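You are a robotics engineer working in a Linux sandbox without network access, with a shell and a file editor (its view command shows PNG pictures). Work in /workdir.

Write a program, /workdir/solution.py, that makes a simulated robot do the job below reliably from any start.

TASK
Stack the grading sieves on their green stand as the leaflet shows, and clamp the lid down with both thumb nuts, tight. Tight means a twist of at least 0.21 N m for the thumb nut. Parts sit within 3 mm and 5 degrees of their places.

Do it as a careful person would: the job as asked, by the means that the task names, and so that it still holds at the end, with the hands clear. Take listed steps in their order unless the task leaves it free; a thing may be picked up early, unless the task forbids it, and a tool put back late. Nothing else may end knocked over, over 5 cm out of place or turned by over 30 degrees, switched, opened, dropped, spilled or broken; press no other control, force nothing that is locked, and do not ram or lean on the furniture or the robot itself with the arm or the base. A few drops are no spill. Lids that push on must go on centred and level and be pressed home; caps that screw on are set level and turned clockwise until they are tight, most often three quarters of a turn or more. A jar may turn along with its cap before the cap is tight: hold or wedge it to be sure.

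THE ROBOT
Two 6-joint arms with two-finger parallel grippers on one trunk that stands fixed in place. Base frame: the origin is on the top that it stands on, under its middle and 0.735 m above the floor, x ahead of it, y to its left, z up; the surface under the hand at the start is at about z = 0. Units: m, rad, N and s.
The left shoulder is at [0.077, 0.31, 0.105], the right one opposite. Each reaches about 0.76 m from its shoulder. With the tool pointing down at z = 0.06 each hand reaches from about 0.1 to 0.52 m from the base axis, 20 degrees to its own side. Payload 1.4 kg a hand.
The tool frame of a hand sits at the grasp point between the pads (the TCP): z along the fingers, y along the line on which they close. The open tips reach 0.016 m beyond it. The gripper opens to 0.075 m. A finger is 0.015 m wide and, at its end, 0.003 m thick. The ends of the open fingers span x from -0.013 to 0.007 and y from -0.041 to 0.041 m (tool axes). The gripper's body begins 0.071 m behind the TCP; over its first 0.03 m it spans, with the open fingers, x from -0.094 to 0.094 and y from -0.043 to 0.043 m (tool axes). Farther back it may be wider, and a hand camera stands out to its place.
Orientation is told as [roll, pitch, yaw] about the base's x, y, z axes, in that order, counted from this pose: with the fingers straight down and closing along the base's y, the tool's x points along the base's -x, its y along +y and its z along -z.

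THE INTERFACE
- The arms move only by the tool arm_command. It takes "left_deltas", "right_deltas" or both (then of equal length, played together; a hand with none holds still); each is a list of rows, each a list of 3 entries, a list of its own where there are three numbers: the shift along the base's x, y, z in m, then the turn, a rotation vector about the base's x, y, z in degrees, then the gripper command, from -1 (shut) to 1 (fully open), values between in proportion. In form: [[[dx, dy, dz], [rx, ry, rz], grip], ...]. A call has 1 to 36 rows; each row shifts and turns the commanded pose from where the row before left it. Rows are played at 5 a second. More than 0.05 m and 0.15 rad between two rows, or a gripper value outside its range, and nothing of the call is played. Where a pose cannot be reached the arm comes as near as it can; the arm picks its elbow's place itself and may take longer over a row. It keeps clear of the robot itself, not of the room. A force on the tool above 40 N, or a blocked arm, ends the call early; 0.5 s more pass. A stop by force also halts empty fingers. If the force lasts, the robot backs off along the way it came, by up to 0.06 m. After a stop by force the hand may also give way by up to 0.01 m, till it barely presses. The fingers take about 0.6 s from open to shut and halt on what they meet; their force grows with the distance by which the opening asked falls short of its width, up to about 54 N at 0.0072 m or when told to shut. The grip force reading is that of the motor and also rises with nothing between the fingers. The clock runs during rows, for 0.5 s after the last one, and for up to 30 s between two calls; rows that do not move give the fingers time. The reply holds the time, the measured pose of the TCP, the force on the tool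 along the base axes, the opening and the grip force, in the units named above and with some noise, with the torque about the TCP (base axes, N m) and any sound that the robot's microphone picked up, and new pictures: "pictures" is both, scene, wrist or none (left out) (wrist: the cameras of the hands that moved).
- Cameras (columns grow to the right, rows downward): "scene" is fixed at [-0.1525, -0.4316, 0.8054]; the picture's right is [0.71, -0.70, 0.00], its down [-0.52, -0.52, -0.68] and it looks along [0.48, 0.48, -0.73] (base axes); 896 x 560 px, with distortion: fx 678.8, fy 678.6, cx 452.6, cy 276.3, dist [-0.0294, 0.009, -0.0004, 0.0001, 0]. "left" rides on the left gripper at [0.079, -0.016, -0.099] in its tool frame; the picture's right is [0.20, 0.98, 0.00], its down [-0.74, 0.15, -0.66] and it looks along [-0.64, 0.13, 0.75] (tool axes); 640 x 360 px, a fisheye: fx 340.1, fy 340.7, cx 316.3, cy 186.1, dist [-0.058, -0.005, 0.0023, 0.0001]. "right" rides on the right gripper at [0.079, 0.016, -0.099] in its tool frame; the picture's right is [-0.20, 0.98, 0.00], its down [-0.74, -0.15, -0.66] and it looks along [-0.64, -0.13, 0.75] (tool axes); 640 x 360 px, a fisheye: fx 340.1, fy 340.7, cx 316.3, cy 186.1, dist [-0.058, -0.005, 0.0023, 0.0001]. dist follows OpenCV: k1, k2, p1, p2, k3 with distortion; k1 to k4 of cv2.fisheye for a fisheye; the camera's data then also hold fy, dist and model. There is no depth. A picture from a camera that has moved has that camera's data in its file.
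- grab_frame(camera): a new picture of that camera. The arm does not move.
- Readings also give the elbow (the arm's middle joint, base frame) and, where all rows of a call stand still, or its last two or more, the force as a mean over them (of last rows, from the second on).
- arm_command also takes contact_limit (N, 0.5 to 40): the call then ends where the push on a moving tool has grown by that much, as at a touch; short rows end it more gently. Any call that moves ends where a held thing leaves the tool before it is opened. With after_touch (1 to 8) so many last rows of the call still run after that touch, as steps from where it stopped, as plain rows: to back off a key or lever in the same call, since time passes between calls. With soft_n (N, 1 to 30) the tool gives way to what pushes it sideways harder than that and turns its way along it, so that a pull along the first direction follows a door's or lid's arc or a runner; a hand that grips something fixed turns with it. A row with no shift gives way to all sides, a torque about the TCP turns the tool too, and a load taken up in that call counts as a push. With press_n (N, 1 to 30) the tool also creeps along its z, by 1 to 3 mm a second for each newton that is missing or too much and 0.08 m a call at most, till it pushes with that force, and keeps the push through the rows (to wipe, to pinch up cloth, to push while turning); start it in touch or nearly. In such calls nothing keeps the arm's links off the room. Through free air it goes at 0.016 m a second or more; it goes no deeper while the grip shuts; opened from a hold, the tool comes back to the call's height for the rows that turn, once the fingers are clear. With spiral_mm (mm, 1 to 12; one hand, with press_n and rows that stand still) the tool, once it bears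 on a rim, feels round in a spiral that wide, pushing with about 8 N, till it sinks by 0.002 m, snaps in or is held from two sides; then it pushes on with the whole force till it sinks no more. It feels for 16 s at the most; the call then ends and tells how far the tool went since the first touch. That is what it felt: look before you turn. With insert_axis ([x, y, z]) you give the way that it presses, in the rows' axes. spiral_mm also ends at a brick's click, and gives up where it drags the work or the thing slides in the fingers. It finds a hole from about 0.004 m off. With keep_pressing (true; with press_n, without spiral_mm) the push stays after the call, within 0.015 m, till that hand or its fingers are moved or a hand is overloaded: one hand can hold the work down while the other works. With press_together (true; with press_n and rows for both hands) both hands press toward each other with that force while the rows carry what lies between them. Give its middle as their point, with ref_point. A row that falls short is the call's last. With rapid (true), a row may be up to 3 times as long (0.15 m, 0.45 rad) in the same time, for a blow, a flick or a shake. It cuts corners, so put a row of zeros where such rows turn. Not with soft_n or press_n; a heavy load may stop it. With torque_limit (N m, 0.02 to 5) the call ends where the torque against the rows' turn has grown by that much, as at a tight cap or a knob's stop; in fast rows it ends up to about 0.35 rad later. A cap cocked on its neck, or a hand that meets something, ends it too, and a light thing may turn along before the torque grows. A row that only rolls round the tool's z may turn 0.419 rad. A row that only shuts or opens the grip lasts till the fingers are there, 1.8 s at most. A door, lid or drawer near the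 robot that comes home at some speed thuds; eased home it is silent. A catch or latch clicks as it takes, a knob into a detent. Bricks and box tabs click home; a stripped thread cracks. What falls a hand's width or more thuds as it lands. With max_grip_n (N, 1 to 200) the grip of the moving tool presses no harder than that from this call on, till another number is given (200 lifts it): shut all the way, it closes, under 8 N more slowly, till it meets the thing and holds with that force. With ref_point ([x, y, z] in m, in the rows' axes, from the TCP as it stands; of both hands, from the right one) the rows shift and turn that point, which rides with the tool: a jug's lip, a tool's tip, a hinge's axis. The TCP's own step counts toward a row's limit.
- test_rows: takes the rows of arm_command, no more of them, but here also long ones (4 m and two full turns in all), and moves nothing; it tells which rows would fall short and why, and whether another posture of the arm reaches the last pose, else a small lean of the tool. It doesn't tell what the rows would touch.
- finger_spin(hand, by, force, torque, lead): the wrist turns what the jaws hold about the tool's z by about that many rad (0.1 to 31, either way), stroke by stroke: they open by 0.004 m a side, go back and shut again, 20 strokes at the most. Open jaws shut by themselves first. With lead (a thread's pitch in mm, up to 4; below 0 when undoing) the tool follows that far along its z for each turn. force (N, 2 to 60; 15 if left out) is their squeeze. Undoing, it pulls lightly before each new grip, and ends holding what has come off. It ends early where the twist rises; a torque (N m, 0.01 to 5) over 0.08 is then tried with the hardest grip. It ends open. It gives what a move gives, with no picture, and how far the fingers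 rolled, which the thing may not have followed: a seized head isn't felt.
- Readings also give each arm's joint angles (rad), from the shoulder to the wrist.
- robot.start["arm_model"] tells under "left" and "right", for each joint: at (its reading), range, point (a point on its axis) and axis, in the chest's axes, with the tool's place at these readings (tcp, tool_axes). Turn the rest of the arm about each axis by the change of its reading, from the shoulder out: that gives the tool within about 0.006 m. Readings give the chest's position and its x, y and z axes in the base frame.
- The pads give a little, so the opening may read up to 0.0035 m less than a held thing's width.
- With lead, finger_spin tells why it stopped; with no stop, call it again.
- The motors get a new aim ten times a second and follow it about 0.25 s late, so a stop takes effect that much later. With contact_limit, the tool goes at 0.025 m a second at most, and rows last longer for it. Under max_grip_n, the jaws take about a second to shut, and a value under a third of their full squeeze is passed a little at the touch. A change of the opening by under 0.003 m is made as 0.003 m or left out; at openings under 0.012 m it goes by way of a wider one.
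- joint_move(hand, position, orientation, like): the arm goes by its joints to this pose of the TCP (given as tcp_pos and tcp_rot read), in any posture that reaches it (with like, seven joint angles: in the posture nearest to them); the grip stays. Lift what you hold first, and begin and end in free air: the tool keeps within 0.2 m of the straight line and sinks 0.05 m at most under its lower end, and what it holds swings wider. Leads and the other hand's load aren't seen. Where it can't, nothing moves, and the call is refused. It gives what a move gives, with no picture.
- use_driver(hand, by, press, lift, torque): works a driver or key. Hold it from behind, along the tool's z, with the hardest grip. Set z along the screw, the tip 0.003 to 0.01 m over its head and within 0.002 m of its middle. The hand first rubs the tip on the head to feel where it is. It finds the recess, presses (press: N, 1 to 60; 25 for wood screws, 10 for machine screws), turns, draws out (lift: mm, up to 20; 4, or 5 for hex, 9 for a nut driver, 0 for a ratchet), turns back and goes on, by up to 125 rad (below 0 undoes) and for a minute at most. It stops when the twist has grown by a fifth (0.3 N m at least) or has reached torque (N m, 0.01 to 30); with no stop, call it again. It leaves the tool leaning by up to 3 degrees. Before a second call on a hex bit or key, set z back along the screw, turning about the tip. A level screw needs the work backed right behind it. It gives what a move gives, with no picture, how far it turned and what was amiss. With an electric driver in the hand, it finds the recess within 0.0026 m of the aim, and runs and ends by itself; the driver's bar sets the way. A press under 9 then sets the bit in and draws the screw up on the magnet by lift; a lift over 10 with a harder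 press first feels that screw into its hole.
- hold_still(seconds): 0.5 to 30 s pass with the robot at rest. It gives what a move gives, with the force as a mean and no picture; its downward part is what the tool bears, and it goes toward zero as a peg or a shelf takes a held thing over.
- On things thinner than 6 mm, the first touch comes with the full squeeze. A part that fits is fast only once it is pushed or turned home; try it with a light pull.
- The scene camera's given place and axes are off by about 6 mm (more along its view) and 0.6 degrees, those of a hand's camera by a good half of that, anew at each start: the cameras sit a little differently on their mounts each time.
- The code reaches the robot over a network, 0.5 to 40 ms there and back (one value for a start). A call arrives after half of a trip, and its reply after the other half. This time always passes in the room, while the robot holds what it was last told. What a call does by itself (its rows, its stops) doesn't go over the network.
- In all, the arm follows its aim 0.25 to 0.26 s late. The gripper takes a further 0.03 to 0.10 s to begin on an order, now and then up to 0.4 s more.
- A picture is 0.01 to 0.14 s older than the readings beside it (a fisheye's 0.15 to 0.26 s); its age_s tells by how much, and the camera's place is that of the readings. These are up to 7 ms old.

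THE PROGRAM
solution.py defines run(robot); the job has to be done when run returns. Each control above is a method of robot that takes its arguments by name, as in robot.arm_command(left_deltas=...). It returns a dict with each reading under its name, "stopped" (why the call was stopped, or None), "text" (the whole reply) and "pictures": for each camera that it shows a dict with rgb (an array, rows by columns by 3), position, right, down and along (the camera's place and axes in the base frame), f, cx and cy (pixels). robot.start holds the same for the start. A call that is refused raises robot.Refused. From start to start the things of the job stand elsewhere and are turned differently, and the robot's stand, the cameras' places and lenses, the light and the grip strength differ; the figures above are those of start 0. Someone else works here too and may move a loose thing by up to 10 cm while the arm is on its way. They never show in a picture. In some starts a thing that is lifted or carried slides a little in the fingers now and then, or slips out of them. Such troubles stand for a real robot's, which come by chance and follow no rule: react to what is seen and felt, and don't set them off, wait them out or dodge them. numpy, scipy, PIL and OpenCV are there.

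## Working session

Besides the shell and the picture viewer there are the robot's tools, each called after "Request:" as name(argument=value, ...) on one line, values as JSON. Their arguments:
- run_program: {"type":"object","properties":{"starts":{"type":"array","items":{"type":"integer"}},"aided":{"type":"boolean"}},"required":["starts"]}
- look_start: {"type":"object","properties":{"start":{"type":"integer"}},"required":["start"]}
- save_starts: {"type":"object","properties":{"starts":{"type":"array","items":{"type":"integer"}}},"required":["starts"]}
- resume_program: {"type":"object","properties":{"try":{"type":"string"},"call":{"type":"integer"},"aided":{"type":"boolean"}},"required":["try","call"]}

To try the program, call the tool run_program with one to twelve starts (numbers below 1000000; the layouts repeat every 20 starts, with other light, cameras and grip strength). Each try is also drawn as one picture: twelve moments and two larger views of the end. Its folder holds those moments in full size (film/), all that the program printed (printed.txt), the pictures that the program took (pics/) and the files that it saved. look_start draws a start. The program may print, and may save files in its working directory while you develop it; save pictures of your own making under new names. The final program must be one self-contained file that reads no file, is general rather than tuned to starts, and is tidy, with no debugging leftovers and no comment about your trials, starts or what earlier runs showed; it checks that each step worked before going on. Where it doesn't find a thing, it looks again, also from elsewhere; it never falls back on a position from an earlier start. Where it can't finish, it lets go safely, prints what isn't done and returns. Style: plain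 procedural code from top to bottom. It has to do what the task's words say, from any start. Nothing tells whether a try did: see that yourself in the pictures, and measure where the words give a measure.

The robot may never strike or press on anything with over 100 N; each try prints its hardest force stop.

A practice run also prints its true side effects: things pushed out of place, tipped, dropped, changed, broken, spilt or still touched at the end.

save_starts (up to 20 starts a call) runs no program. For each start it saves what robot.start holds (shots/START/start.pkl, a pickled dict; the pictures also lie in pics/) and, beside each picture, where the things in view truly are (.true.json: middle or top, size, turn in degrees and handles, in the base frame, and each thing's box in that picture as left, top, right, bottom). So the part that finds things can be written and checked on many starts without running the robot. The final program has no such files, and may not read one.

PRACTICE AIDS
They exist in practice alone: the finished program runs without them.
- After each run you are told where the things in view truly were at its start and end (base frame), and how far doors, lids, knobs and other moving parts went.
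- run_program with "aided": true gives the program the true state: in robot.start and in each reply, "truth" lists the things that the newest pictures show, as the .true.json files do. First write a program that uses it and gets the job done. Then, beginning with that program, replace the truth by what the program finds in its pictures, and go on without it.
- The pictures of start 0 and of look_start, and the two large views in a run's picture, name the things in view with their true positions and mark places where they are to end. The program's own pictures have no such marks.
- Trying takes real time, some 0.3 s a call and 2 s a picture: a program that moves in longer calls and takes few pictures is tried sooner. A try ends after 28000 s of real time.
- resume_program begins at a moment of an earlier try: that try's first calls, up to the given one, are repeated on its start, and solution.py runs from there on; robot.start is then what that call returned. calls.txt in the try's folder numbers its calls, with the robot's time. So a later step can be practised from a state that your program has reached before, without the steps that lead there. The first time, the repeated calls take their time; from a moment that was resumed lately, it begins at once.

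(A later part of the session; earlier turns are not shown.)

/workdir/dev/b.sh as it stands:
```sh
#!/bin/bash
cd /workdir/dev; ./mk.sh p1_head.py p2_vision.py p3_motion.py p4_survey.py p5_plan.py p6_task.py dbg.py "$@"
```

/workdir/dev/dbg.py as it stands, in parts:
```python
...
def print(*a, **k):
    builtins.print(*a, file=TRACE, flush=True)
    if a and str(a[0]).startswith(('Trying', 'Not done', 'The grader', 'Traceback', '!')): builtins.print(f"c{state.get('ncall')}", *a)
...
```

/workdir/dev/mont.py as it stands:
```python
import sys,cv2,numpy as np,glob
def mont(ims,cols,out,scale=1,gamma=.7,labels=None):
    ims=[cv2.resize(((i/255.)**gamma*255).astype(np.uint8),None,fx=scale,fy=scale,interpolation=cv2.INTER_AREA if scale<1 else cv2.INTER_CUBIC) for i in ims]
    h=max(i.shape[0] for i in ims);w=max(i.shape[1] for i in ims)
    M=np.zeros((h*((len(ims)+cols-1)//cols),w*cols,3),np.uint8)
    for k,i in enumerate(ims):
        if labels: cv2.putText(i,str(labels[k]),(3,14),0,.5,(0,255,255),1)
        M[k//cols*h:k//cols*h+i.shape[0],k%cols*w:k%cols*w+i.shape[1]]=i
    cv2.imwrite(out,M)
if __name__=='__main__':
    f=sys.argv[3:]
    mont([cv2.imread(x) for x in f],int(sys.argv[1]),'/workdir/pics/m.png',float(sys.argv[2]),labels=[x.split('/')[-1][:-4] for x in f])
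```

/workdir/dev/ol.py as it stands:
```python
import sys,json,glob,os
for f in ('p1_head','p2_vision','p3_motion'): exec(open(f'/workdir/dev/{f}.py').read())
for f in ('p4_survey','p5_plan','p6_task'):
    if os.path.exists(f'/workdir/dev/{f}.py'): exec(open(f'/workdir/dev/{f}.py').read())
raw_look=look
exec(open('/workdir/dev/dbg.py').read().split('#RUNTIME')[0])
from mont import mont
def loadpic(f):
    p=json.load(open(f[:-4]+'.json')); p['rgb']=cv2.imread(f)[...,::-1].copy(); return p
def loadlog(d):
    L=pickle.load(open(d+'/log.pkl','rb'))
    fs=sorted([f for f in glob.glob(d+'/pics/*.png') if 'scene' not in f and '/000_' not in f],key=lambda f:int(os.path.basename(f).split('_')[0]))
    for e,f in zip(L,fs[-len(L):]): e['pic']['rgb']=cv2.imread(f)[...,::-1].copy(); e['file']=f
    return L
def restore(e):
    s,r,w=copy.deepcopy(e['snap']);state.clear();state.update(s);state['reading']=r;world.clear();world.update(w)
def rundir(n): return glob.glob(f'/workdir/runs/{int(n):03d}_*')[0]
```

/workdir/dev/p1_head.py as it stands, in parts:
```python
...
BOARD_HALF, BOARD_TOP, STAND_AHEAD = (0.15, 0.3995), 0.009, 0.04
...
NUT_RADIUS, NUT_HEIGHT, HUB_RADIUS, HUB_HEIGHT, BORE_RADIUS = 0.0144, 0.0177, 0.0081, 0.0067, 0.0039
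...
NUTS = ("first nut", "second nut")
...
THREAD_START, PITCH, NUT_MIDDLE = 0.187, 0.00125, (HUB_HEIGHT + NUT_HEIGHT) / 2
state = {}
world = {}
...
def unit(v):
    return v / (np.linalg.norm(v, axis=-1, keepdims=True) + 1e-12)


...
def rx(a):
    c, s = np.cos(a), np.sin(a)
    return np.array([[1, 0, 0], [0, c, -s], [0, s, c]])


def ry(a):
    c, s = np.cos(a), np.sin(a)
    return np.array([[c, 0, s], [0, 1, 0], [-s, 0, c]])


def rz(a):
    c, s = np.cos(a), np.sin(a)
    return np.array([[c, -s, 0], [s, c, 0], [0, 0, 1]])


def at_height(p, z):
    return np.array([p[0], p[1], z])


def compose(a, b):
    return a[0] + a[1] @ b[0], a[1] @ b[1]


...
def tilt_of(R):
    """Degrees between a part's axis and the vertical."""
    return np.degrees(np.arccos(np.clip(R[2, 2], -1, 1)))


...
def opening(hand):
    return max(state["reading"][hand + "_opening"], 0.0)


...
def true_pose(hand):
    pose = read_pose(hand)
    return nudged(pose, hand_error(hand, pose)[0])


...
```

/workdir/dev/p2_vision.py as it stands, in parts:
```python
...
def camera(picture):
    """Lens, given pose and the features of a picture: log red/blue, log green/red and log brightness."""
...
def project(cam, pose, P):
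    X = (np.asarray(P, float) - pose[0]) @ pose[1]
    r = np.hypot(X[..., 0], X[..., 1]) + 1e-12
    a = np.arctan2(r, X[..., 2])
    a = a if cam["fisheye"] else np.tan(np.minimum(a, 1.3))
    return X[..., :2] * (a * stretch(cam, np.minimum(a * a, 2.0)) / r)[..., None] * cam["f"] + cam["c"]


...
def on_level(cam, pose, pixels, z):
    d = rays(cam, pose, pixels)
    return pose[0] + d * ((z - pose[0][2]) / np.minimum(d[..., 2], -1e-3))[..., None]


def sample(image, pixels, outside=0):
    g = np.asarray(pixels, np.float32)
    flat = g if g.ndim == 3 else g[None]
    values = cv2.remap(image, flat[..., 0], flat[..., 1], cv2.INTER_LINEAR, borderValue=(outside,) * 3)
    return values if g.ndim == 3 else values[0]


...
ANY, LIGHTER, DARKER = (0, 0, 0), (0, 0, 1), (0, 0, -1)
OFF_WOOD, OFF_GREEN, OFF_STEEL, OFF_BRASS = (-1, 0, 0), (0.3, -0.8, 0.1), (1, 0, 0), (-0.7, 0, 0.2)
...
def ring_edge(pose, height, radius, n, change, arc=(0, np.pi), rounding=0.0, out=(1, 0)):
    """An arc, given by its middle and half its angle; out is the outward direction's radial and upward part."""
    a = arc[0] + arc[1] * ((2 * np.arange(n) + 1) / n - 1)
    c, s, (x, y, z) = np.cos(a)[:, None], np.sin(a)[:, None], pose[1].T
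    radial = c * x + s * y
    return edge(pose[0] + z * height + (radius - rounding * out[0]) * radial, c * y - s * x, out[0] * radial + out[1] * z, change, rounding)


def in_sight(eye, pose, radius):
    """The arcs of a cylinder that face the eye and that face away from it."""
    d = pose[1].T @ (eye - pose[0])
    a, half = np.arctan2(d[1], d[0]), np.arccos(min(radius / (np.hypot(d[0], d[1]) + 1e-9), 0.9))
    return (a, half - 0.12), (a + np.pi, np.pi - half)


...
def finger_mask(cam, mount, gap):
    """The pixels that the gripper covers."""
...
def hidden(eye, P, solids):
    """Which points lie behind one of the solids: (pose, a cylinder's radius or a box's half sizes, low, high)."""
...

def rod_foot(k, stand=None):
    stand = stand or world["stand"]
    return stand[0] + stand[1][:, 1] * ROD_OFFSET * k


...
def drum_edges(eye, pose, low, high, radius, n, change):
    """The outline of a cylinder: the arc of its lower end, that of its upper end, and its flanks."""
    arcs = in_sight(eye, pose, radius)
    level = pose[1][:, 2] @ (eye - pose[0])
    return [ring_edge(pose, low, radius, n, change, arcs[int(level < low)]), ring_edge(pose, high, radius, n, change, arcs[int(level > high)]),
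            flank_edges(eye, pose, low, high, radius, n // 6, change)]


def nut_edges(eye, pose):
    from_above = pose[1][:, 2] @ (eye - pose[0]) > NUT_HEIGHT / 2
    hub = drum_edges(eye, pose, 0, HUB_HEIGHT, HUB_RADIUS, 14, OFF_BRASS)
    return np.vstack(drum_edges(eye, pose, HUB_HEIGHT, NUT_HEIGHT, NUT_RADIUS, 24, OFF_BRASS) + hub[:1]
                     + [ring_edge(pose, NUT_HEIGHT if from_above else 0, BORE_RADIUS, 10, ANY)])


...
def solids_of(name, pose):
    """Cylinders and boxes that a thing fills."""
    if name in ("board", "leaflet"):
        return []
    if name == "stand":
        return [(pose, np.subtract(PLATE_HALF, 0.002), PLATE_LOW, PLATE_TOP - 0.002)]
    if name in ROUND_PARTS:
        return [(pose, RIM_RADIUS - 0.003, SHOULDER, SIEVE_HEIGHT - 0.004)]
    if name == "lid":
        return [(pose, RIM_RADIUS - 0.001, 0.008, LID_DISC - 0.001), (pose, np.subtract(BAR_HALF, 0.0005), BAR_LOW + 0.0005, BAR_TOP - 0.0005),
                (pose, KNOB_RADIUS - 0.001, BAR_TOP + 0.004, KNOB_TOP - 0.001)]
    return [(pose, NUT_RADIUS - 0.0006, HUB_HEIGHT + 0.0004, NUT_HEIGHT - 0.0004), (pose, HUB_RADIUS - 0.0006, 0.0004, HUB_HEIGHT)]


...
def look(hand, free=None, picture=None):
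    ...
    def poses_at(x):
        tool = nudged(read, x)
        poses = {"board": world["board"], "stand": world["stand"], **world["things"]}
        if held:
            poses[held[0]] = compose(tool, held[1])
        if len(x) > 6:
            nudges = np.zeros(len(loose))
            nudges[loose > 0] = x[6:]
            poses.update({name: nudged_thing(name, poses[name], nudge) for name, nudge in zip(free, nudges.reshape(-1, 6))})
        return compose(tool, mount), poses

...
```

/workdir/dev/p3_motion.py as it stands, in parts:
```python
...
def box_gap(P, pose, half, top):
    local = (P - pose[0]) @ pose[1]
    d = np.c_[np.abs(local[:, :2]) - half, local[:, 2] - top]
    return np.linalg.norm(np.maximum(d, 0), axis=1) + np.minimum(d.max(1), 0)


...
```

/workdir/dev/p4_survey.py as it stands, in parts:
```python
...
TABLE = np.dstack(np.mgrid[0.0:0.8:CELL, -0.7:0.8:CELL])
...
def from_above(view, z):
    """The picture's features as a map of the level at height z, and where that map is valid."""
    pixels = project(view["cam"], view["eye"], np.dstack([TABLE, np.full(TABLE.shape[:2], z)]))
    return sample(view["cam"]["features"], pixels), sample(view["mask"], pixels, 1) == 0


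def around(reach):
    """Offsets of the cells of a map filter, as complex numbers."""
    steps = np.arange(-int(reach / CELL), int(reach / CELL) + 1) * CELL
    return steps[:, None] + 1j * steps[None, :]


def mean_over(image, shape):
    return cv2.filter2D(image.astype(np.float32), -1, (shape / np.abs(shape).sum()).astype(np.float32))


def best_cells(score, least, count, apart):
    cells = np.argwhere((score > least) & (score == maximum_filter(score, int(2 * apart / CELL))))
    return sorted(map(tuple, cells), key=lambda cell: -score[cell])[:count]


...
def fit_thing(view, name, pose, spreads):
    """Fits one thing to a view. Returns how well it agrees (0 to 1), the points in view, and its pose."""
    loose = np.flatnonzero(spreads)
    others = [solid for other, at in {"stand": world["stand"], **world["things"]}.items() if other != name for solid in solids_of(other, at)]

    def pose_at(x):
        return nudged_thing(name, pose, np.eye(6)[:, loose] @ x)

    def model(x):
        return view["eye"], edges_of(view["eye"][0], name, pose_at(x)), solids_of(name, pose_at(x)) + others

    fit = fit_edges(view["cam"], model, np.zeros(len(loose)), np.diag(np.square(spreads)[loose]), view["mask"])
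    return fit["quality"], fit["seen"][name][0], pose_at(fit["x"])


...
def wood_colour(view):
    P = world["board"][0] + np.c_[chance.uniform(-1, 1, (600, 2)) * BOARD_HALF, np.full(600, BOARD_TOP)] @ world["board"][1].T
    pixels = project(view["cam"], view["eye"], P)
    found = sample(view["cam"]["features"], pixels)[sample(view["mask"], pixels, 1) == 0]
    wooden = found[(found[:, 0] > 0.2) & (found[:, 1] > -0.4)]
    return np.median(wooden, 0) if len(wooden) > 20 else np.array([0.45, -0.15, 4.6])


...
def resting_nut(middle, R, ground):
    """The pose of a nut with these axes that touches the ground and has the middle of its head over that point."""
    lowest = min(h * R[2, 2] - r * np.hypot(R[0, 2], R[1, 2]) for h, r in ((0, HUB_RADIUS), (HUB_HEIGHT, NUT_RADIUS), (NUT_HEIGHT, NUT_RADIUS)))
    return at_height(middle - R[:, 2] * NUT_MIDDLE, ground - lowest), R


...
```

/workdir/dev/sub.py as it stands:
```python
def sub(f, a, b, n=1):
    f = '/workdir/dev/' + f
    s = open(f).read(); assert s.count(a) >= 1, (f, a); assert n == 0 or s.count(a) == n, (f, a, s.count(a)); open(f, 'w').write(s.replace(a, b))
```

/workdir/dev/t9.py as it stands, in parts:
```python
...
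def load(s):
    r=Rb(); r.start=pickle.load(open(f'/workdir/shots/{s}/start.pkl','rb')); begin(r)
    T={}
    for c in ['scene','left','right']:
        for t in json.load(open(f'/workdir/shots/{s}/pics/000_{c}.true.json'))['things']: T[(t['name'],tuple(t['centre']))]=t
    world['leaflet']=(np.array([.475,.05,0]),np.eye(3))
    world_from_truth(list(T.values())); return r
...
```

```bash
cd /workdir/runs && awk '/>> start_nut/{n++} n>=1' 023_start27/trace.txt | grep -v "^   look.*ok" | cut -c1-220
```

```text
>> start_nut c199 t290.5 first nut
>> find c199 t290.5 first nut
>> study_nut c199 t290.5 first nut
>> look_at c199 t290.5
   nut (0.58, 4) 0.64 74 [288.2 126.8   9.6]<yaw 0 tilt 4>
   plan first nut {rating: 0.95, hand: left, grip: [-3.2  1.2 21.8]<yaw -20 tilt 146>, axes: <yaw 0 tilt 146>, rod: -1, last: -84.51}
>> pick c201 t298.6 first nut
>> insert c215 t319.5 left
     lower c225 p [382.7  30.  214.5] lag [-0.7  1.   1.5] [-0.2  0.2 -0.3] F [1.3, -0.3, 2.6] T [0.05, 0.07, -0.02] open 0.0289 50.5
        h/miss/sag 19.2/1.1/0.7 12.7/0.1/4.2 9.3/0.3/4.5 6.5/0.1/4.2 6.4/0.3/1.3 6.1/0.2/-1.5
     lower c242 p [381.9  29.3 214.4] lag [-0.2  0.3  1.2] [-0.2  0.4 -0.3] F [0.3, -1.4, 1.7] T [0.04, 0.07, -0.02] open 0.0285 50.1
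        h/miss/sag 13.4/1.7/4.5 10.1/0.1/4.8 8.4/0.7/4.7 8.4/0.7/4.6 8.4/0.8/4.6 7.7/0.6/5.1 7.7/0.7/5.1 7.7/0.6/5.1 7.7/0.8/5.1 9.3/0.7/3.5 9.3/1.1/2.5 6.2/0.3/4.6 6.1/1.0/1.6 5.9/1.0/-1.2
     lower c256 p [385.1  30.1 208.4] lag [2.1 1.3 0.2] [ 0.7 -0.2 -0.3] F [1.3, -2.6, 2.7] T [0.44, 0.1, 0.05] open 0.0289 49.8
        h/miss/sag 15.2/0.4/3.8 10.8/1.3/5.1 9.9/0.3/3.5 6.3/0.8/5.5 6.3/0.8/5.5 5.7/0.5/6.0 5.2/0.6/3.5 3.4/1.3/2.2 -0.2/2.2/2.8 -0.2/1.7/-0.2
>> run_down c260 t365.7 -1
   sweep [[-1.8, -1.2, -1.0], [-1.3, -0.6, 1.4], [0.2, -0.3, -1.1], [0.5, -0.7, -0.4]] [-0.03, 0.0, -0.02, 0.01]
   run first nut 4 185.88 lag [1.2 2.5 2.2]
   run first nut 4 184.35 lag [0.5 1.7 1.5]
   run first nut 4 182.71 lag [0.1 1.  1.8]
   run first nut 4 181.26 lag [0.9 1.7 1.9]
   run first nut 4 180.21 lag [-0.6  1.4  2.1]
   run first nut 1 179.86 lag [0.7 1.3 1.3]
>> start_nut c299 t483.6 second nut
>> find c299 t483.6 second nut
>> study_nut c299 t483.6 second nut
>> look_at c299 t483.6
   nut (0.52, 54) 0.79 57 [498.3 241.5   7.3]<yaw -3 tilt 54>
   plan second nut {rating: -1.38, hand: left, grip: [-4.2  0.7 21.4]<yaw -10 tilt 140>, axes: <yaw 23 tilt 140>, rod: 1, last: -76.64}
   relay second nut {rating: 0.86, hand: left, grip: [-9.   0.  15.2]<yaw -0 tilt 90>, pose: [285.1 249.6  17. ]<yaw -75 tilt 55>}
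>> pick c301 t491.8 second nut
>> put_down c316 t511.8 left
     lower c327 p [286.2 243.2  33.3] lag [-0.1  1.6  5.1] [0.4 0.5 0.1] F [0.1, 1.2, 6.2] T [0.1, 0.12, -0.01] open 0.0281 49.3
        h/miss/sag 11.8/1.0/0.3 8.2/1.4/0.9 5.0/1.0/1.1 4.8/0.2/1.0 2.1/1.0/0.7 -0.6/1.1/0.5 -0.8/0.7/-2.3 -1.1/0.7/-5.1
>> find c329 t530.0 second nut
>> study_nut c329 t530.0 second nut
>> look_at c329 t530.0
   nut (0.54, 3) 0.93 73 [283.6 254.6   9. ]<yaw -0 tilt 3>
   plan second nut {rating: 0.91, hand: left, grip: [-3.3 -0.6 21.8]<yaw 10 tilt 146>, axes: <yaw 23 tilt 146>, rod: 1, last: -76.64}
>> pick c332 t535.7 second nut
>> insert c345 t556.5 left
     lower c355 p [384.3 168.  210.8] lag [0.7 1.  3.3] [-0.6 -0.3 -0.4] F [1.0, -0.8, 2.9] T [0.06, 0.12, -0.02] open 0.0285 51.0
        h/miss/sag 14.2/0.5/3.3 11.7/0.2/2.8 8.2/0.4/3.4 4.9/0.2/3.7 3.2/0.6/2.4 3.1/0.5/-0.5 2.8/0.6/-3.3
     lower c366 p [383.7 167.6 210.8] lag [1.3 2.3 2.9] [-0.1  0.1 -0.4] F [1.4, 0.4, 2.7] T [-0.01, 0.05, -0.04] open 0.0285 50.6
        h/miss/sag 13.5/0.9/3.0 10.1/0.3/3.5 8.3/0.4/3.6 5.3/0.1/3.6 3.1/0.5/2.8 3.0/0.6/-0.0 2.9/0.7/-2.9
     lower c376 p [384.6 168.1 211.1] lag [-0.1  1.6  1. ] [-0.1  0.5 -0.2] F [0.8, -0.1, 2.1] T [0.02, 0.08, -0.03] open 0.0285 50.1
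        h/miss/sag 13.8/0.3/3.0 9.4/0.3/4.6 7.1/0.4/3.9 5.2/0.2/2.8 3.3/0.6/1.8 3.1/0.6/-1.0
     lower c388 p [383.9 168.9 211.2] lag [-0.   2.5  3.7] [-0.5  0.1 -0.3] F [0.3, 0.1, 3.0] T [0.01, 0.1, -0.01] open 0.0285 50.3
        h/miss/sag 12.6/0.9/4.7 10.7/0.5/3.6 8.8/0.7/3.2 7.6/0.4/3.9 5.1/0.5/3.5 3.6/0.1/2.0 3.5/0.1/-0.9 3.3/0.3/-3.7
     lower c400 p [384.9 166.9 210.8] lag [1.  1.6 3.5] [-0.9 -0.2 -0.2] F [0.8, -0.5, 2.4] T [0.0, 0.11, -0.01] open 0.0285 49.3
        h/miss/sag 13.3/1.3/3.9 11.4/0.4/2.9 7.8/0.6/3.5 7.3/0.4/4.0 5.5/0.4/2.9 3.2/0.6/2.2 3.0/0.6/-0.6 2.9/0.5/-3.5
     lower c412 p [383.  167.3 210.7] lag [1.8 2.7 2.8] [-0.5 -0.2 -0.2] F [0.6, -0.8, 3.0] T [0.0, 0.03, -0.03] open 0.0285 49.9
        h/miss/sag 12.0/1.2/4.6 10.1/1.1/3.5 7.8/2.3/4.1 7.9/0.4/4.0 6.0/0.6/2.9 3.1/1.0/2.9 3.0/1.0/-0.0 2.8/1.0/-2.8
     lower c426 p [386.9 169.3 205.3] lag [0.2 1.9 3.4] [-0.4  0.3 -0.2] F [1.4, -1.2, 3.1] T [0.12, 0.18, 0.05] open 0.0285 49.9
        h/miss/sag 17.4/0.5/0.1 11.1/0.7/3.5 7.6/0.5/4.2 5.0/0.3/3.9 2.2/0.9/3.8 -0.3/0.9/3.3 -2.2/0.7/2.3 -2.4/0.5/-0.5 -2.5/0.6/-3.4
>> run_down c430 t648.7 1
   sweep [[-1.6, -3.5, -0.1], [-1.5, -1.0, 0.9], [-0.5, -1.8, 0.7], [-0.1, -2.4, -0.3]] [-0.04, 0.06, 0.03, 0.01]
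   run second nut 4 183.32 lag [2.4 3.6 3. ]
   run second nut 4 181.48 lag [1.1 2.2 2.1]
   run second nut 4 179.83 lag [-0.1  2.5  0.9]
>> tighten c455 t728.9 1
   tighten second nut [0.   0.   0.13 0.13 0.16 0.15 0.17 0.17 0.13 0.16 0.24 0.15] 0.03
   tighten second nut [ 0.    0.    0.11  0.1   0.18  0.17  0.15  0.15  0.13  0.09  0.03 -0.  ] 0.03
   tighten second nut [0.   0.   0.08 0.15 0.06 0.15 0.11 0.15 0.18 0.22 0.18 0.21 0.22] 0.03
   tighten second nut [0.   0.   0.16 0.25 0.25 0.24 0.29 0.29 0.31 0.12 0.29 0.35 0.41] 0.03
>> tighten c510 t809.0 -1
   tighten first nut [ 0.    0.    0.24  0.04  0.09  0.39  0.33  0.25 -0.01  0.19  0.35  0.31  0.23  0.02  0.46  0.46] 0.03
>> tighten c531 t838.9 1
   tighten second nut [0.   0.   0.2  0.3  0.4  0.34 0.36 0.44] 0.03
>> tighten c545 t861.1 -1
   tighten first nut [ 0.    0.    0.23  0.2  -0.01  0.06  0.53  0.46] 0.03
>> tighten c558 t881.7 1
   tighten second nut [0.   0.   0.29 0.22 0.29 0.35 0.34 0.45 0.38] 0.03
>> tighten c572 t903.4 -1
   tighten first nut [0.   0.   0.5  0.09 0.12 0.5  0.47] 0.03
The grader is stacked and both nuts are tight.
! calls 585 looks 100 real 2166 s
```

```bash
cd /workdir/runs && awk '/>> pick c332/{n++} n>=1' 023_start27/trace.txt | grep "^   look" | head -16 | cut -c1-290;  awk '/>> pick c201/{n++} n>=1' 023_start27/trace.txt | grep "^   look" | head -10 | cut -c1-290
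```

```text
   look69 c334 l ok d [-0.3 -1.7  0.2] [-0.1  0.1 -0.2] sd [0.2 0.2 0.1] board:68/0.94 plate:71/0.42 seat:20/0.95 rods:34/0.82 pan:36/0.97 fine:53/0.94 medium:42/1.00 coarse:29/1.00 lid:39/0.36 second nut:74/0.96 | second nut [283.2 253.9   8.9] tilt 2.5
   look70 c337 l ok d [0.9 0.9 0.1] [-0.  -0.1  0.3] sd [0.2 0.2 0.1] board:56/1.00 plate:60/0.38 seat:20/0.90 rods:15/1.00 pan:30/1.00 fine:40/1.00 medium:29/1.00 coarse:15/1.00 second nut:80/0.95 | second nut [283.6 253.7   8.8] tilt 2.1
   look71 c343 l ok d [-0.4 -0.7 -0.2] [-0.  -0.  -0.1] sd [0.2 0.2 0.1] board:71/0.86 plate:71/0.41 seat:20/0.90 rods:40/0.85 pan:36/0.92 fine:51/0.96 medium:41/1.00 coarse:25/0.96 lid:34/0.56 second nut:57/1.00 | second nut [282.2 254.5  66.9] tilt 1.6
   look72 c345 l ok d [ 0.9  1.6 -1.8] [ 0.2  0.3 -0. ] sd [0.4 0.2 0.3] board:53/0.98 rods:5/1.00 tips:12/0.58 lid:100/0.41 second nut:56/0.89 | second nut [388.7 173.6 213.6] tilt 1.1
   look73 c348 l ok d [ 0.2 -0.  -0.4] [ 0.   0.1 -0. ] sd [0.3 0.2 0.2] board:54/0.96 rods:10/0.50 tips:13/0.46 lid:110/0.37 second nut:58/0.83 | second nut [388.7 170.1 204.6] tilt 0.4
   look74 c356 l ok d [0.4 0.1 0.3] [0.1 0.  0.1] sd [0.3 0.2 0.2] board:55/0.96 rods:14/0.93 tips:9/0.44 coarse:2/0.00 lid:129/0.38 second nut:57/0.82 | second nut [388.  169.8 190.3] tilt 1.5
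   look75 c359 l ok d [-0.3 -0.7 -0.4] [-0.  -0.  -0.1] sd [0.3 0.2 0.2] board:55/0.96 rods:10/0.90 tips:13/0.54 lid:115/0.41 second nut:57/0.81 | second nut [388.3 170.3 203.8] tilt 0.1
   look76 c367 l ok d [0.1 0.4 0.2] [0. 0. 0.] sd [0.3 0.2 0.2] board:56/0.95 rods:14/0.93 tips:9/0.56 coarse:2/0.00 lid:133/0.42 second nut:57/0.84 | second nut [386.9 169.9 190.3] tilt 0.7
   look77 c370 l ok d [ 0.1  0.2 -0.3] [-0.  0.  0.] sd [0.3 0.2 0.2] board:54/0.96 rods:10/0.60 tips:13/0.46 lid:115/0.37 second nut:58/0.83 | second nut [388.4 171.  203.8] tilt 0.5
   look78 c377 l ok d [0.2 0.4 0.1] [ 0. -0.  0.] sd [0.3 0.1 0.2] board:56/0.95 rods:14/0.64 tips:9/0.33 coarse:2/0.00 lid:131/0.40 second nut:57/0.86 | second nut [387.5 170.4 190.4] tilt 0.2
   look79 c380 l ok d [-0.3 -0.5  0.2] [ 0.  0. -0.] sd [0.3 0.2 0.2] board:54/0.96 rods:10/0.60 tips:13/0.62 lid:114/0.37 second nut:58/0.81 | second nut [388.5 170.3 204.7] tilt 0.4
   look80 c389 l ok d [ 0.2  0.1 -0.2] [-0. -0.  0.] sd [0.3 0.2 0.2] board:56/0.95 rods:14/0.86 tips:9/0.78 coarse:2/0.00 lid:130/0.41 second nut:56/0.86 | second nut [387.3 170.8 190.2] tilt 0.9
   look81 c392 l ok d [-0.1  0.1 -0.2] [-0.1  0.   0. ] sd [0.3 0.2 0.2] board:54/0.98 rods:10/0.80 tips:13/0.62 lid:112/0.41 second nut:57/0.81 | second nut [389.  170.3 204.4] tilt 0.3
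   look82 c401 l ok d [ 0.1 -0.2  0.2] [0. 0. 0.] sd [0.3 0.2 0.2] board:56/0.96 rods:14/0.86 tips:9/0.67 coarse:2/0.50 lid:131/0.40 second nut:57/0.81 | second nut [388.3 168.4 190.3] tilt 1.3
   look83 c404 l ok d [-0.3 -0.7 -0.2] [ 0.  -0.  -0.1] sd [0.3 0.2 0.2] board:55/0.98 rods:10/0.50 tips:13/0.62 lid:117/0.38 second nut:57/0.84 | second nut [388.  169.9 203.8] tilt 0.4
   look84 c413 l ok d [0.1 0.4 0.2] [-0.   0.   0.1] sd [0.3 0.1 0.2] board:56/0.95 rods:15/0.80 tips:8/0.50 coarse:2/0.50 lid:132/0.42 second nut:56/0.80 | second nut [386.  169.3 190.3] tilt 1.0
   look44 c204 l ok d [ 0.1 -0.7 -0.3] [0.2 0.  0.1] sd [0.3 0.3 0.1] board:80/0.94 plate:83/0.77 seat:20/0.90 rods:13/0.92 pan:22/0.95 fine:25/1.00 medium:24/1.00 coarse:3/0.67 first nut:74/0.85 | first nut [289.9 124.8   9.1] tilt 2.9
   look45 c207 l ok d [ 0.  -0.3  0.3] [ 0.  -0.  -0.1] sd [0.4 0.3 0.1] board:72/0.96 plate:67/0.87 seat:9/1.00 rods:1/1.00 pan:13/1.00 fine:26/1.00 medium:4/1.00 first nut:79/0.92 | first nut [290.9 124.1   8.7] tilt 1.6
   look46 c213 l ok d [-0.2 -0.7 -0.3] [ 0. -0. -0.] sd [0.3 0.3 0.2] board:83/0.90 plate:92/0.73 seat:20/0.85 rods:24/0.96 pan:28/0.82 fine:14/1.00 medium:13/1.00 first nut:57/0.98 | first nut [288.6 127.7  64.8] tilt 1.4
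   look47 c215 l ok d [-2.1 -1.6  1.3] [-0.  -0.6  0.3] sd [0.3 0.2 0.2] board:25/1.00 rods:18/0.78 tips:28/0.54 medium:8/0.25 coarse:26/0.85 lid:210/0.89 first nut:58/0.97 | first nut [385.1  29.6 215.7] tilt 0.5
   look48 c219 l ok d [0.8 0.7 0. ] [-0.  -0.1  0.1] sd [0.2 0.1 0.2] board:24/1.00 rods:21/0.86 tips:28/0.61 medium:10/0.20 coarse:34/0.85 lid:211/0.87 first nut:56/0.96 | first nut [388.   31.3 206.6] tilt 0.4
   look49 c228 l ok d [ 0.1 -0.3 -0.1] [-0.  0. -0.] sd [0.2 0.1 0.2] board:24/1.00 rods:23/0.83 tips:28/0.64 medium:12/0.25 coarse:36/0.86 lid:211/0.87 first nut:56/0.91 | first nut [387.6  29.6 205.2] tilt 0.2
   look50 c246 l ok d [ 0.1  0.  -0. ] [-0.  0.  0.] sd [0.2 0.1 0.2] board:25/0.96 rods:24/0.83 tips:28/0.61 medium:12/0.25 coarse:36/0.86 lid:212/0.85 first nut:56/0.89 | first nut [387.6  29.4 203.6] tilt 0.3
   look51 c257 l ok d [ 0.2 -0.1  0.4] [ 0.  -0.1 -0.1] sd [0.2 0.1 0.1] board:26/0.88 rods:30/0.67 tips:25/0.52 fine:6/0.00 medium:18/0.33 coarse:53/0.89 lid:207/0.85 first nut:59/0.88 | first nut [390.3  30.  186.9] tilt 0.5
   look52 c260 l ok d [-0.8 -1.3  0.3] [0.3 0.7 0.1] sd [0.1 0.4 0.2] board:54/0.96 tips:6/0.33 lid:103/0.76 first nut:80/0.66 | first nut [389.2  30.2 187.6] tilt 0.0
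   look53 c263 l ok d [0.7 1.3 0.4] [0.2 0.1 0.3] sd [0.3 0.1 0.2] board:31/0.87 plate:4/0.75 rods:13/0.77 tips:22/0.50 fine:11/0.18 medium:31/0.68 coarse:48/0.92 lid:207/0.87 first nut:80/0.86 | first nut [388.5  29.8 187.3] tilt 0.0
```

```bash
cd /workdir && python3 dev/mont.py 2 0.95 runs/023_start27/look073.jpg runs/023_start27/look074.jpg runs/023_start27/look069.jpg runs/023_start27/look099.jpg
```

```text
(no output)
```

View /workdir/pics/m.png

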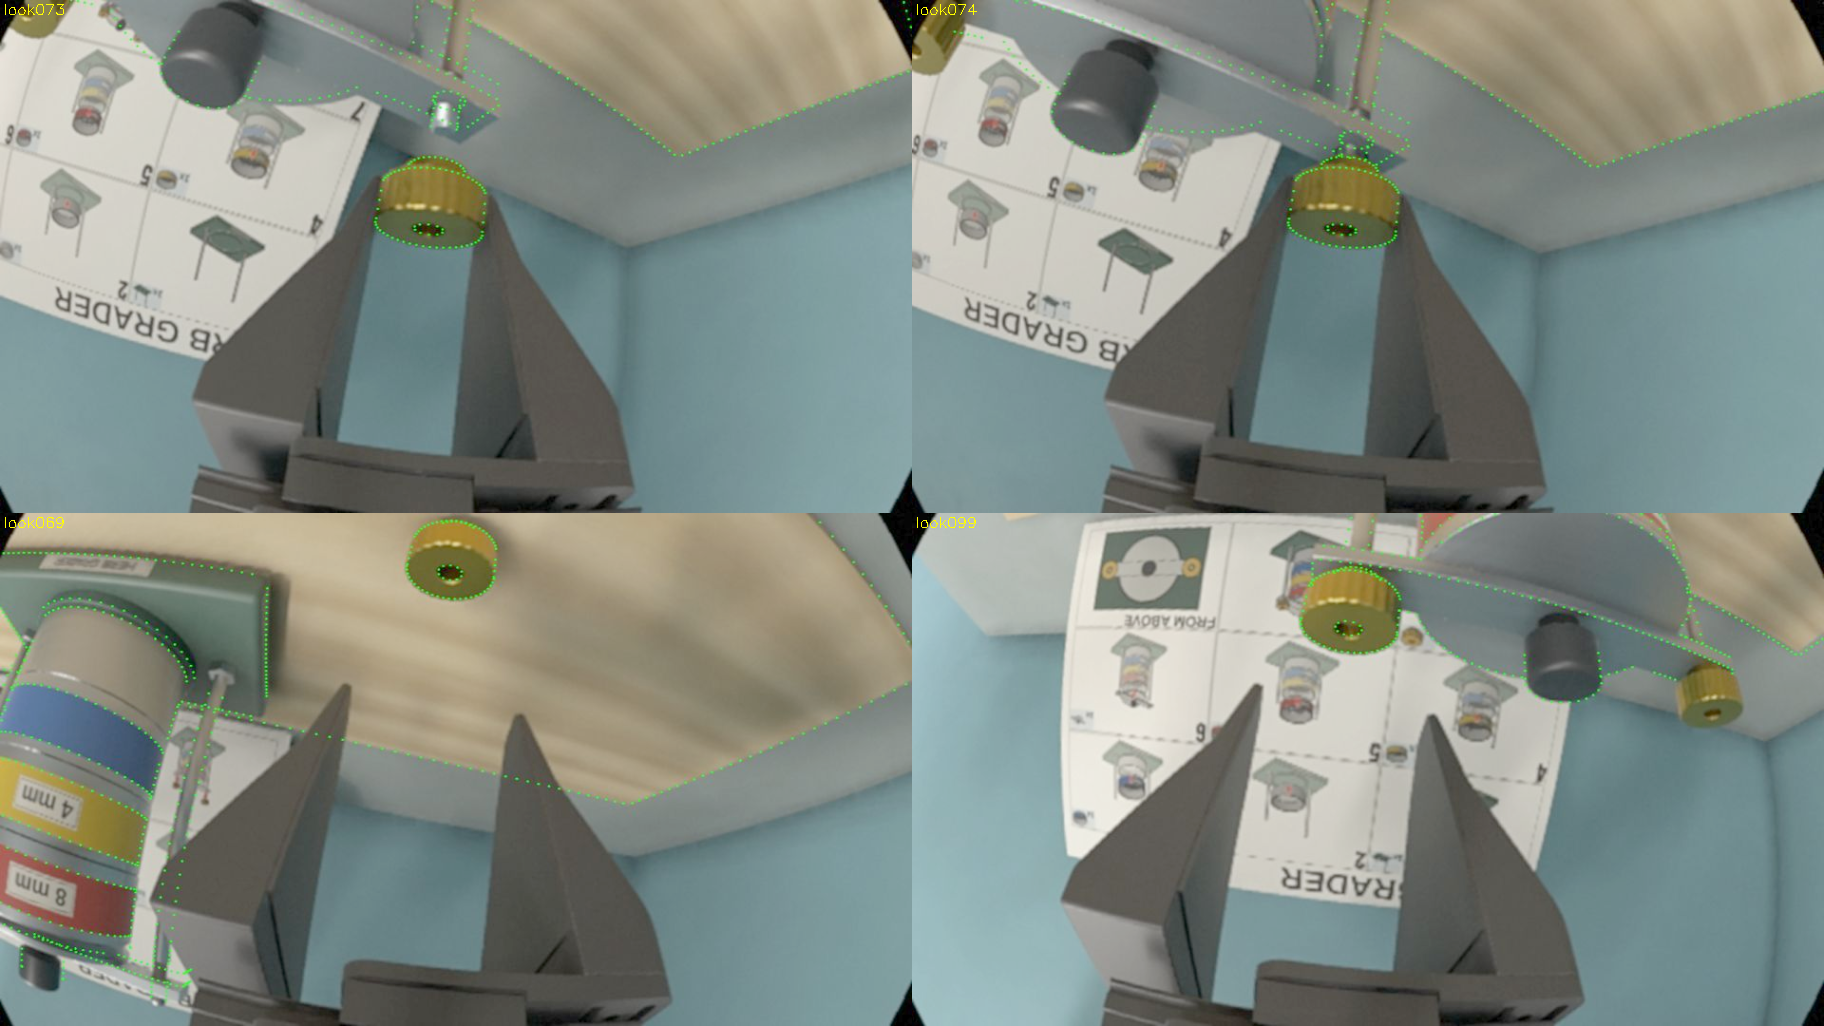

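```bash
cd /workdir && python3 - <<'E'
import cv2,numpy as np
ims=[]
for n in (60,61,62,63,64,65):
    im=cv2.imread(f'runs/023_start33/look{n:03d}.jpg'); 
    ims.append(cv2.resize(im[0:330,280:700],None,fx=1.4,fy=1.4,interpolation=cv2.INTER_CUBIC))
cv2.imwrite('pics/m.png',np.vstack([np.hstack(ims[:3]),np.hstack(ims[3:])]))
import pickle
L=pickle.load(open('runs/023_start33/log.pkl','rb'))
for n in (60,61,62,63): print([(t['centre'],t['tilt'],t['foot_top_z']) for t in L[n]['truth'] if 'nut' in t['name']], L[n]['snap'][2]['board'][0])
E
```

```text
[([0.391, 0.126, 0.189], 0, [0.18, 0.198]), ([0.518, 0.359, 0.015], 90, [-0.005, 0.035])] [0.34767682 0.19042768 0.        ]
[([0.391, 0.126, 0.189], 0, [0.18, 0.198]), ([0.518, 0.359, 0.015], 90, [-0.005, 0.035])] [0.34767682 0.19042768 0.        ]
[([0.391, 0.126, 0.189], 0, [0.18, 0.198]), ([0.518, 0.359, 0.015], 90, [-0.005, 0.035])] [0.34767682 0.19042768 0.        ]
[([0.391, 0.126, 0.189], 0, [0.18, 0.198]), ([0.513, 0.359, 0.066], 91, [0.045, 0.086])] [0.34767682 0.19042768 0.        ]
```

View /workdir/pics/m.png

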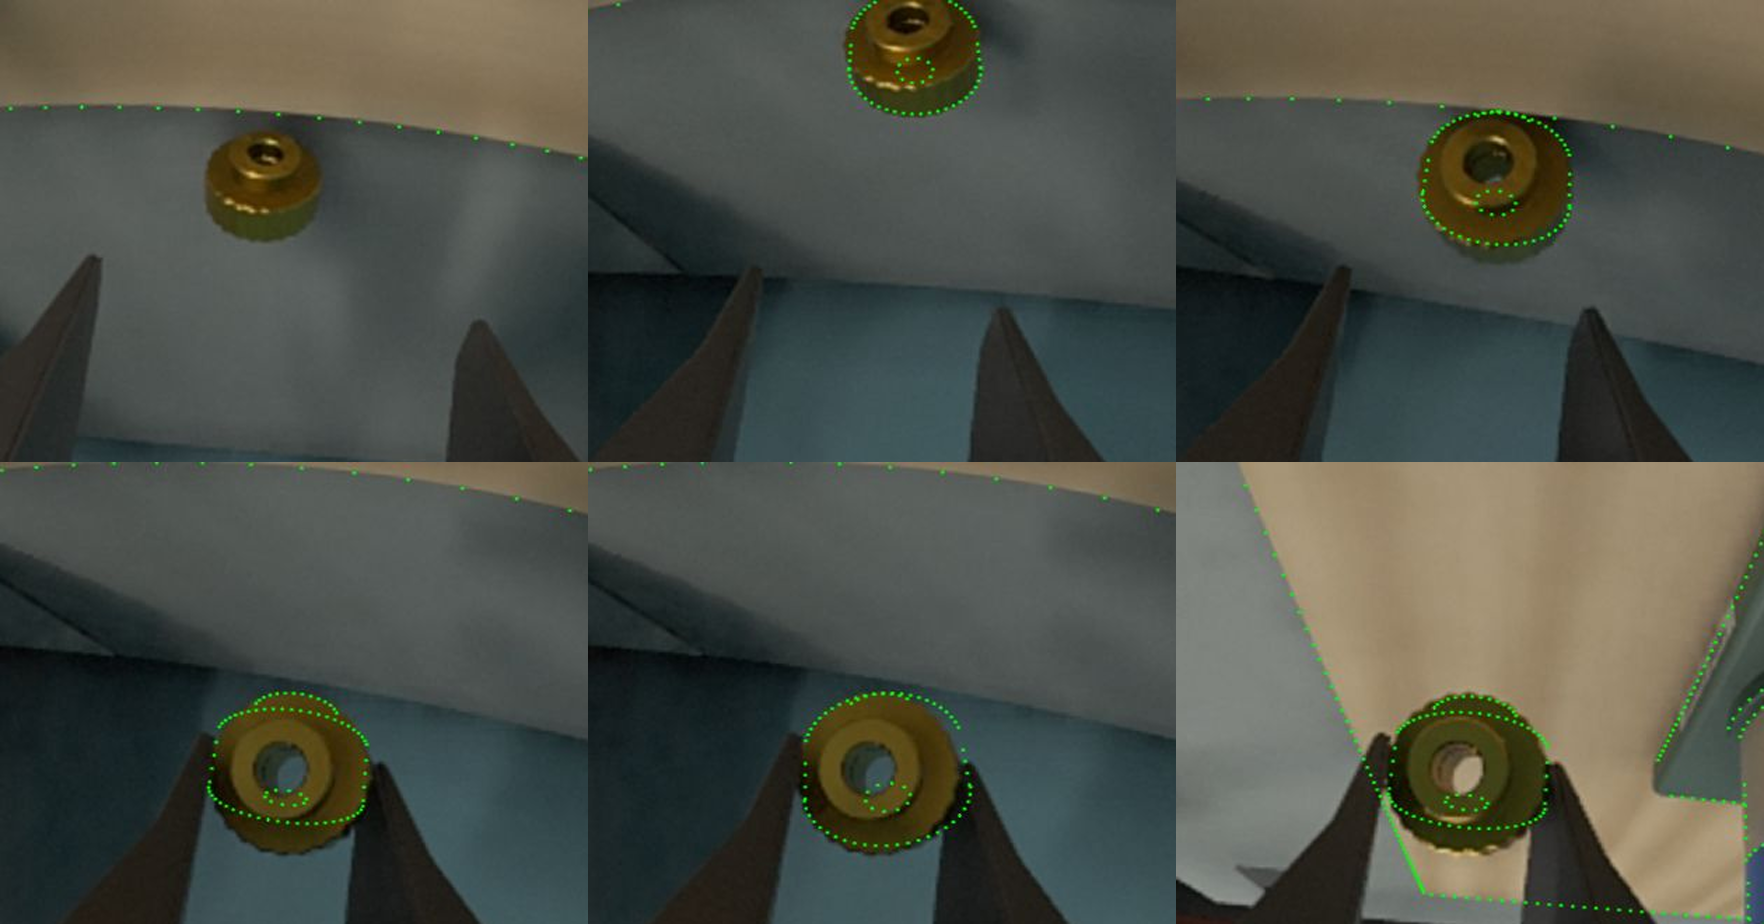

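```bash
cd /workdir/dev && cat > t20.py <<'E'
# collects wrist views of lying nuts with truth
exec(open('/workdir/dev/ol.py').read())
cases=[]
for d in sorted(glob.glob('/workdir/runs/02[0-9]_*')):
    if not os.path.exists(d+'/log.pkl'): continue
    try: L=loadlog(d)
    except Exception as ex: print(d,ex); continue
    n=0
    for i,e in enumerate(L):
        if not e['truth'] or e['pic'].get('rgb') is None: continue
        s,r,w=e['snap']
        if 'leaflet' not in w: continue
        eye=compose(e['tool'],s['mount'][e['hand']])
        st=[t for t in e['truth'] if 'stand' in t['name']]
        for t in e['truth']:
            if t['name']!='thumb nut' or t['centre'][2]>0.035: continue
            if s['held'][e['hand']] and 'nut' in s['held'][e['hand']][0] and np.linalg.norm(e['tool'][0]-t['centre'])<0.05: continue
            dist=np.linalg.norm(eye[0]-t['centre'])
            if dist<0.36:
                cases.append(dict(d=d,i=i,file=e['file'],pic={**e['pic'],'rgb':None},snap=e['snap'],eye=eye,hand=e['hand'],t=t,dist=dist,study=not e['free'])); n+=1
    print(d,n,end='; ')
pickle.dump(cases,open('/workdir/dev/nutcases.pkl','wb'))
from collections import Counter
print(Counter((int(round(c['t']['tilt']/10)),c['study'],c['dist']<0.23) for c in cases))
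E
python3 t20.py
```

```text
/workdir/runs/020_start1 78; /workdir/runs/020_start3 60; /workdir/runs/020_start4 62; /workdir/runs/020_start6 39; /workdir/runs/023_start21 80; /workdir/runs/023_start22 63; /workdir/runs/023_start24 61; /workdir/runs/023_start25 87; /workdir/runs/023_start26 43; /workdir/runs/023_start27 81; /workdir/runs/023_start28 48; /workdir/runs/023_start29 46; /workdir/runs/023_start30 91; /workdir/runs/023_start32 81; /workdir/runs/023_start33 80; /workdir/runs/023_start37 32; Counter({(0, False, np.False_): 467, (0, False, np.True_): 279, (5, False, np.False_): 84, (0, True, np.True_): 44, (0, True, np.False_): 43, (9, False, np.False_): 23, (1, False, np.False_): 21, (1, True, np.False_): 19, (5, False, np.True_): 13, (1, True, np.True_): 13, (1, False, np.True_): 9, (9, False, np.True_): 6, (5, True, np.True_): 4, (9, True, np.True_): 3, (4, False, np.True_): 2, (5, True, np.False_): 1, (4, True, np.True_): 1})
```

```bash
cd /workdir/dev && python3 - <<'E'
from sub import sub
sub('p2_vision.py','''    from_above = pose[1][:, 2] @ (eye - pose[0]) > NUT_HEIGHT / 2
    hub = drum_edges(eye, pose, 0, HUB_HEIGHT, HUB_RADIUS, 14, OFF_BRASS)
    return np.vstack(drum_edges(eye, pose, HUB_HEIGHT, NUT_HEIGHT, NUT_RADIUS, 24, OFF_BRASS) + hub[:1]
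                     + [ring_edge(pose, NUT_HEIGHT if from_above else 0, BORE_RADIUS, 10, ANY)])
''','''    face = face_in_sight(eye, pose)
    hub = ring_edge(pose, 0, HUB_RADIUS, 14, OFF_BRASS, in_sight(eye, pose, HUB_RADIUS)[0]) if face else ring_edge(pose, 0, HUB_RADIUS, 20, ANY)
    return np.vstack(drum_edges(eye, pose, HUB_HEIGHT, NUT_HEIGHT, NUT_RADIUS, 24, OFF_BRASS) + [hub, ring_edge(pose, face, BORE_RADIUS, 10, ANY)])
''')
sub('p2_vision.py','''def nut_edges(eye, pose):''','''def face_in_sight(eye, nut):
    """The height of that end of a nut which the eye sees."""
    return NUT_HEIGHT * (nut[1][:, 2] @ (eye - nut[0]) > NUT_HEIGHT / 2)


def nut_edges(eye, pose):''')
sub('p2_vision.py','''    if name in ("board", "leaflet"):
        return []
''','''    if name == "leaflet":
        return []
    if name == "board":
        return [(pose, np.subtract(BOARD_HALF, 0.001), 0, BOARD_TOP - 0.001)]
''')
sub('p4_survey.py','''{"stand": world["stand"], **world["things"]}.items() if other != name for solid in solids_of(other, at)]''','''all_poses().items() if other != name for solid in solids_of(other, at)]''')
sub('p2_vision.py','''        poses = {"board": world["board"], "stand": world["stand"], **world["things"]}
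''','''        poses = all_poses()
''')
sub('p2_vision.py','''def rod_foot(k, stand=None):''','''def all_poses():
    return {"board": world["board"], "stand": world["stand"], **world["things"]}


def rod_foot(k, stand=None):''')
E
cat > t21.py <<'E'
exec(open('/workdir/dev/ol.py').read())
cases=pickle.load(open('/workdir/dev/nutcases.pkl','rb'))
def setup(c):
    restore(c); pic={**c['pic'],'rgb':cv2.imread(c['file'])[...,::-1].copy()}; cam=camera(pic)
    view={'cam':cam,'eye':c['eye'],'mask':finger_mask(cam,state['mount'][c['hand']],opening(c['hand']))}
    s=int(c['d'].split('start')[1])
    L=[t for t in json.load(open(f'/workdir/shots/{s%20}/pics/000_scene.true.json'))['things'] if 'stand' in t['name']]
    shift=at_height(world['stand'][0]-L[0]['centre'],0) if L else np.zeros(3)
    for n in NUTS:
        if n not in world['rods'].values(): world['things'].pop(n,None)
    return view,np.array(c['t']['centre'])+shift
def bore_contrast(view,pose):
    face=face_in_sight(view['eye'][0],pose)
    def col(radii): return np.vstack([sample(view['cam']['features'],project(view['cam'],view['eye'],ring_edge(pose,face,r,12,ANY)[:,:3])) for r in radii])
    inner,outer=col((0.001,0.0025)),col((0.0058,0.0068))
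    m=np.median(outer,0)
    return np.median(np.linalg.norm(inner-m,axis=1)),np.median(np.linalg.norm(outer-m,axis=1)),np.median(inner[:,2])-m[2]
if __name__=='__main__':
  out=[]; last={}
  part=int(sys.argv[1])
  for j,c in enumerate(cases):
    if c['dist']>0.31 or j%2!=part: continue
    key=(c['d'],tuple(np.round(c['t']['centre'],2)))
    if key in last and np.linalg.norm(last[key]-c['eye'][0])<0.025: continue
    view,p=setup(c); u=project(view['cam'],view['eye'],p)
    if (p-view['eye'][0])@view['eye'][1][:,2]<0 or (sample(view['mask'],u+np.array([[0,0],[25,0],[-25,0],[0,25],[0,-25]]),1)>0).any(): continue
    held=state['held'][c['hand']]
    sol=[s for n,q in all_poses().items() for s in solids_of(n,q)]+(solids_of(held[0],compose(true_pose(c['hand']),held[1])) if held else [])
    if hidden(view['eye'][0],p+np.array([[0,0,0.005],[.015,0,.005],[-.015,0,.005],[0,.015,.005],[0,-.015,.005]]),sol).any(): continue
    last[key]=c['eye'][0]
    features, valid = from_above(view, 0.02)
    features = features - wood_colour(view)
    yellow = np.clip(features[..., 0] + features[..., 1] - np.abs(features[..., 1]), -0.05, 0.6) * valid
    offsets = np.abs(around(0.05))
    score = mean_over(yellow, offsets < 0.012) - 2 * np.maximum(mean_over(yellow, np.abs(offsets - 0.04) < 0.01), 0)
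    cells=[k for k in best_cells(score,0.15,40,0.018) if np.linalg.norm(TABLE[k]-p[:2])<0.025]
    if not cells: print('no candidate',c['d'],c['i'],c['t']['centre'],round(c['dist'],2)); continue
    px=project(view['cam'],view['eye'],at_height(TABLE[cells[0]],0.02))
    res=[]
    for ground in (0,BOARD_TOP):
        middle=on_level(view['cam'],view['eye'],px,ground+NUT_MIDDLE)
        g=box_gap(at_height(middle,0)[None],world['board'],BOARD_HALF,1)[0]
        if (g<-0.005 and ground==0) or (g>0.015 and ground>0): continue
        axes = [np.eye(3), rx(np.pi)] + [rz(yaw) @ ry(tilt) for tilt in (0.88, np.pi / 2) for yaw in np.arange(0, 6.2, np.pi / 5)]
        for k,R in enumerate(axes):
            q,n,pose=fit_thing(view,NUTS[0],resting_nut(middle,R,ground),[0.003,0.003,0.001,0.12,0.12,0])
            res.append((ground,k,q,n,tilt_of(pose[1]),np.linalg.norm(pose[0]+pose[1][:,2]*NUT_HEIGHT/2-p),*bore_contrast(view,pose),pose[1][:,2]@unit(view['eye'][0]-pose[0])))
    out.append((j,c['t']['tilt'],c['dist'],np.array(res)))
  pickle.dump(out,open(f'/workdir/dev/nutres{part}.pkl','wb')); print(len(out))
E
(time python3 t21.py 0) 2>&1 | tail -12 & (python3 t21.py 1 | tail -12); wait
```

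```text
no candidate /workdir/runs/020_start6 28 [0.556, 0.266, 0.009] 0.3
no candidate /workdir/runs/023_start26 44 [0.556, 0.266, 0.009] 0.21
100

real	1m6.397s
user	1m4.949s
sys	0m0.757s
100
```

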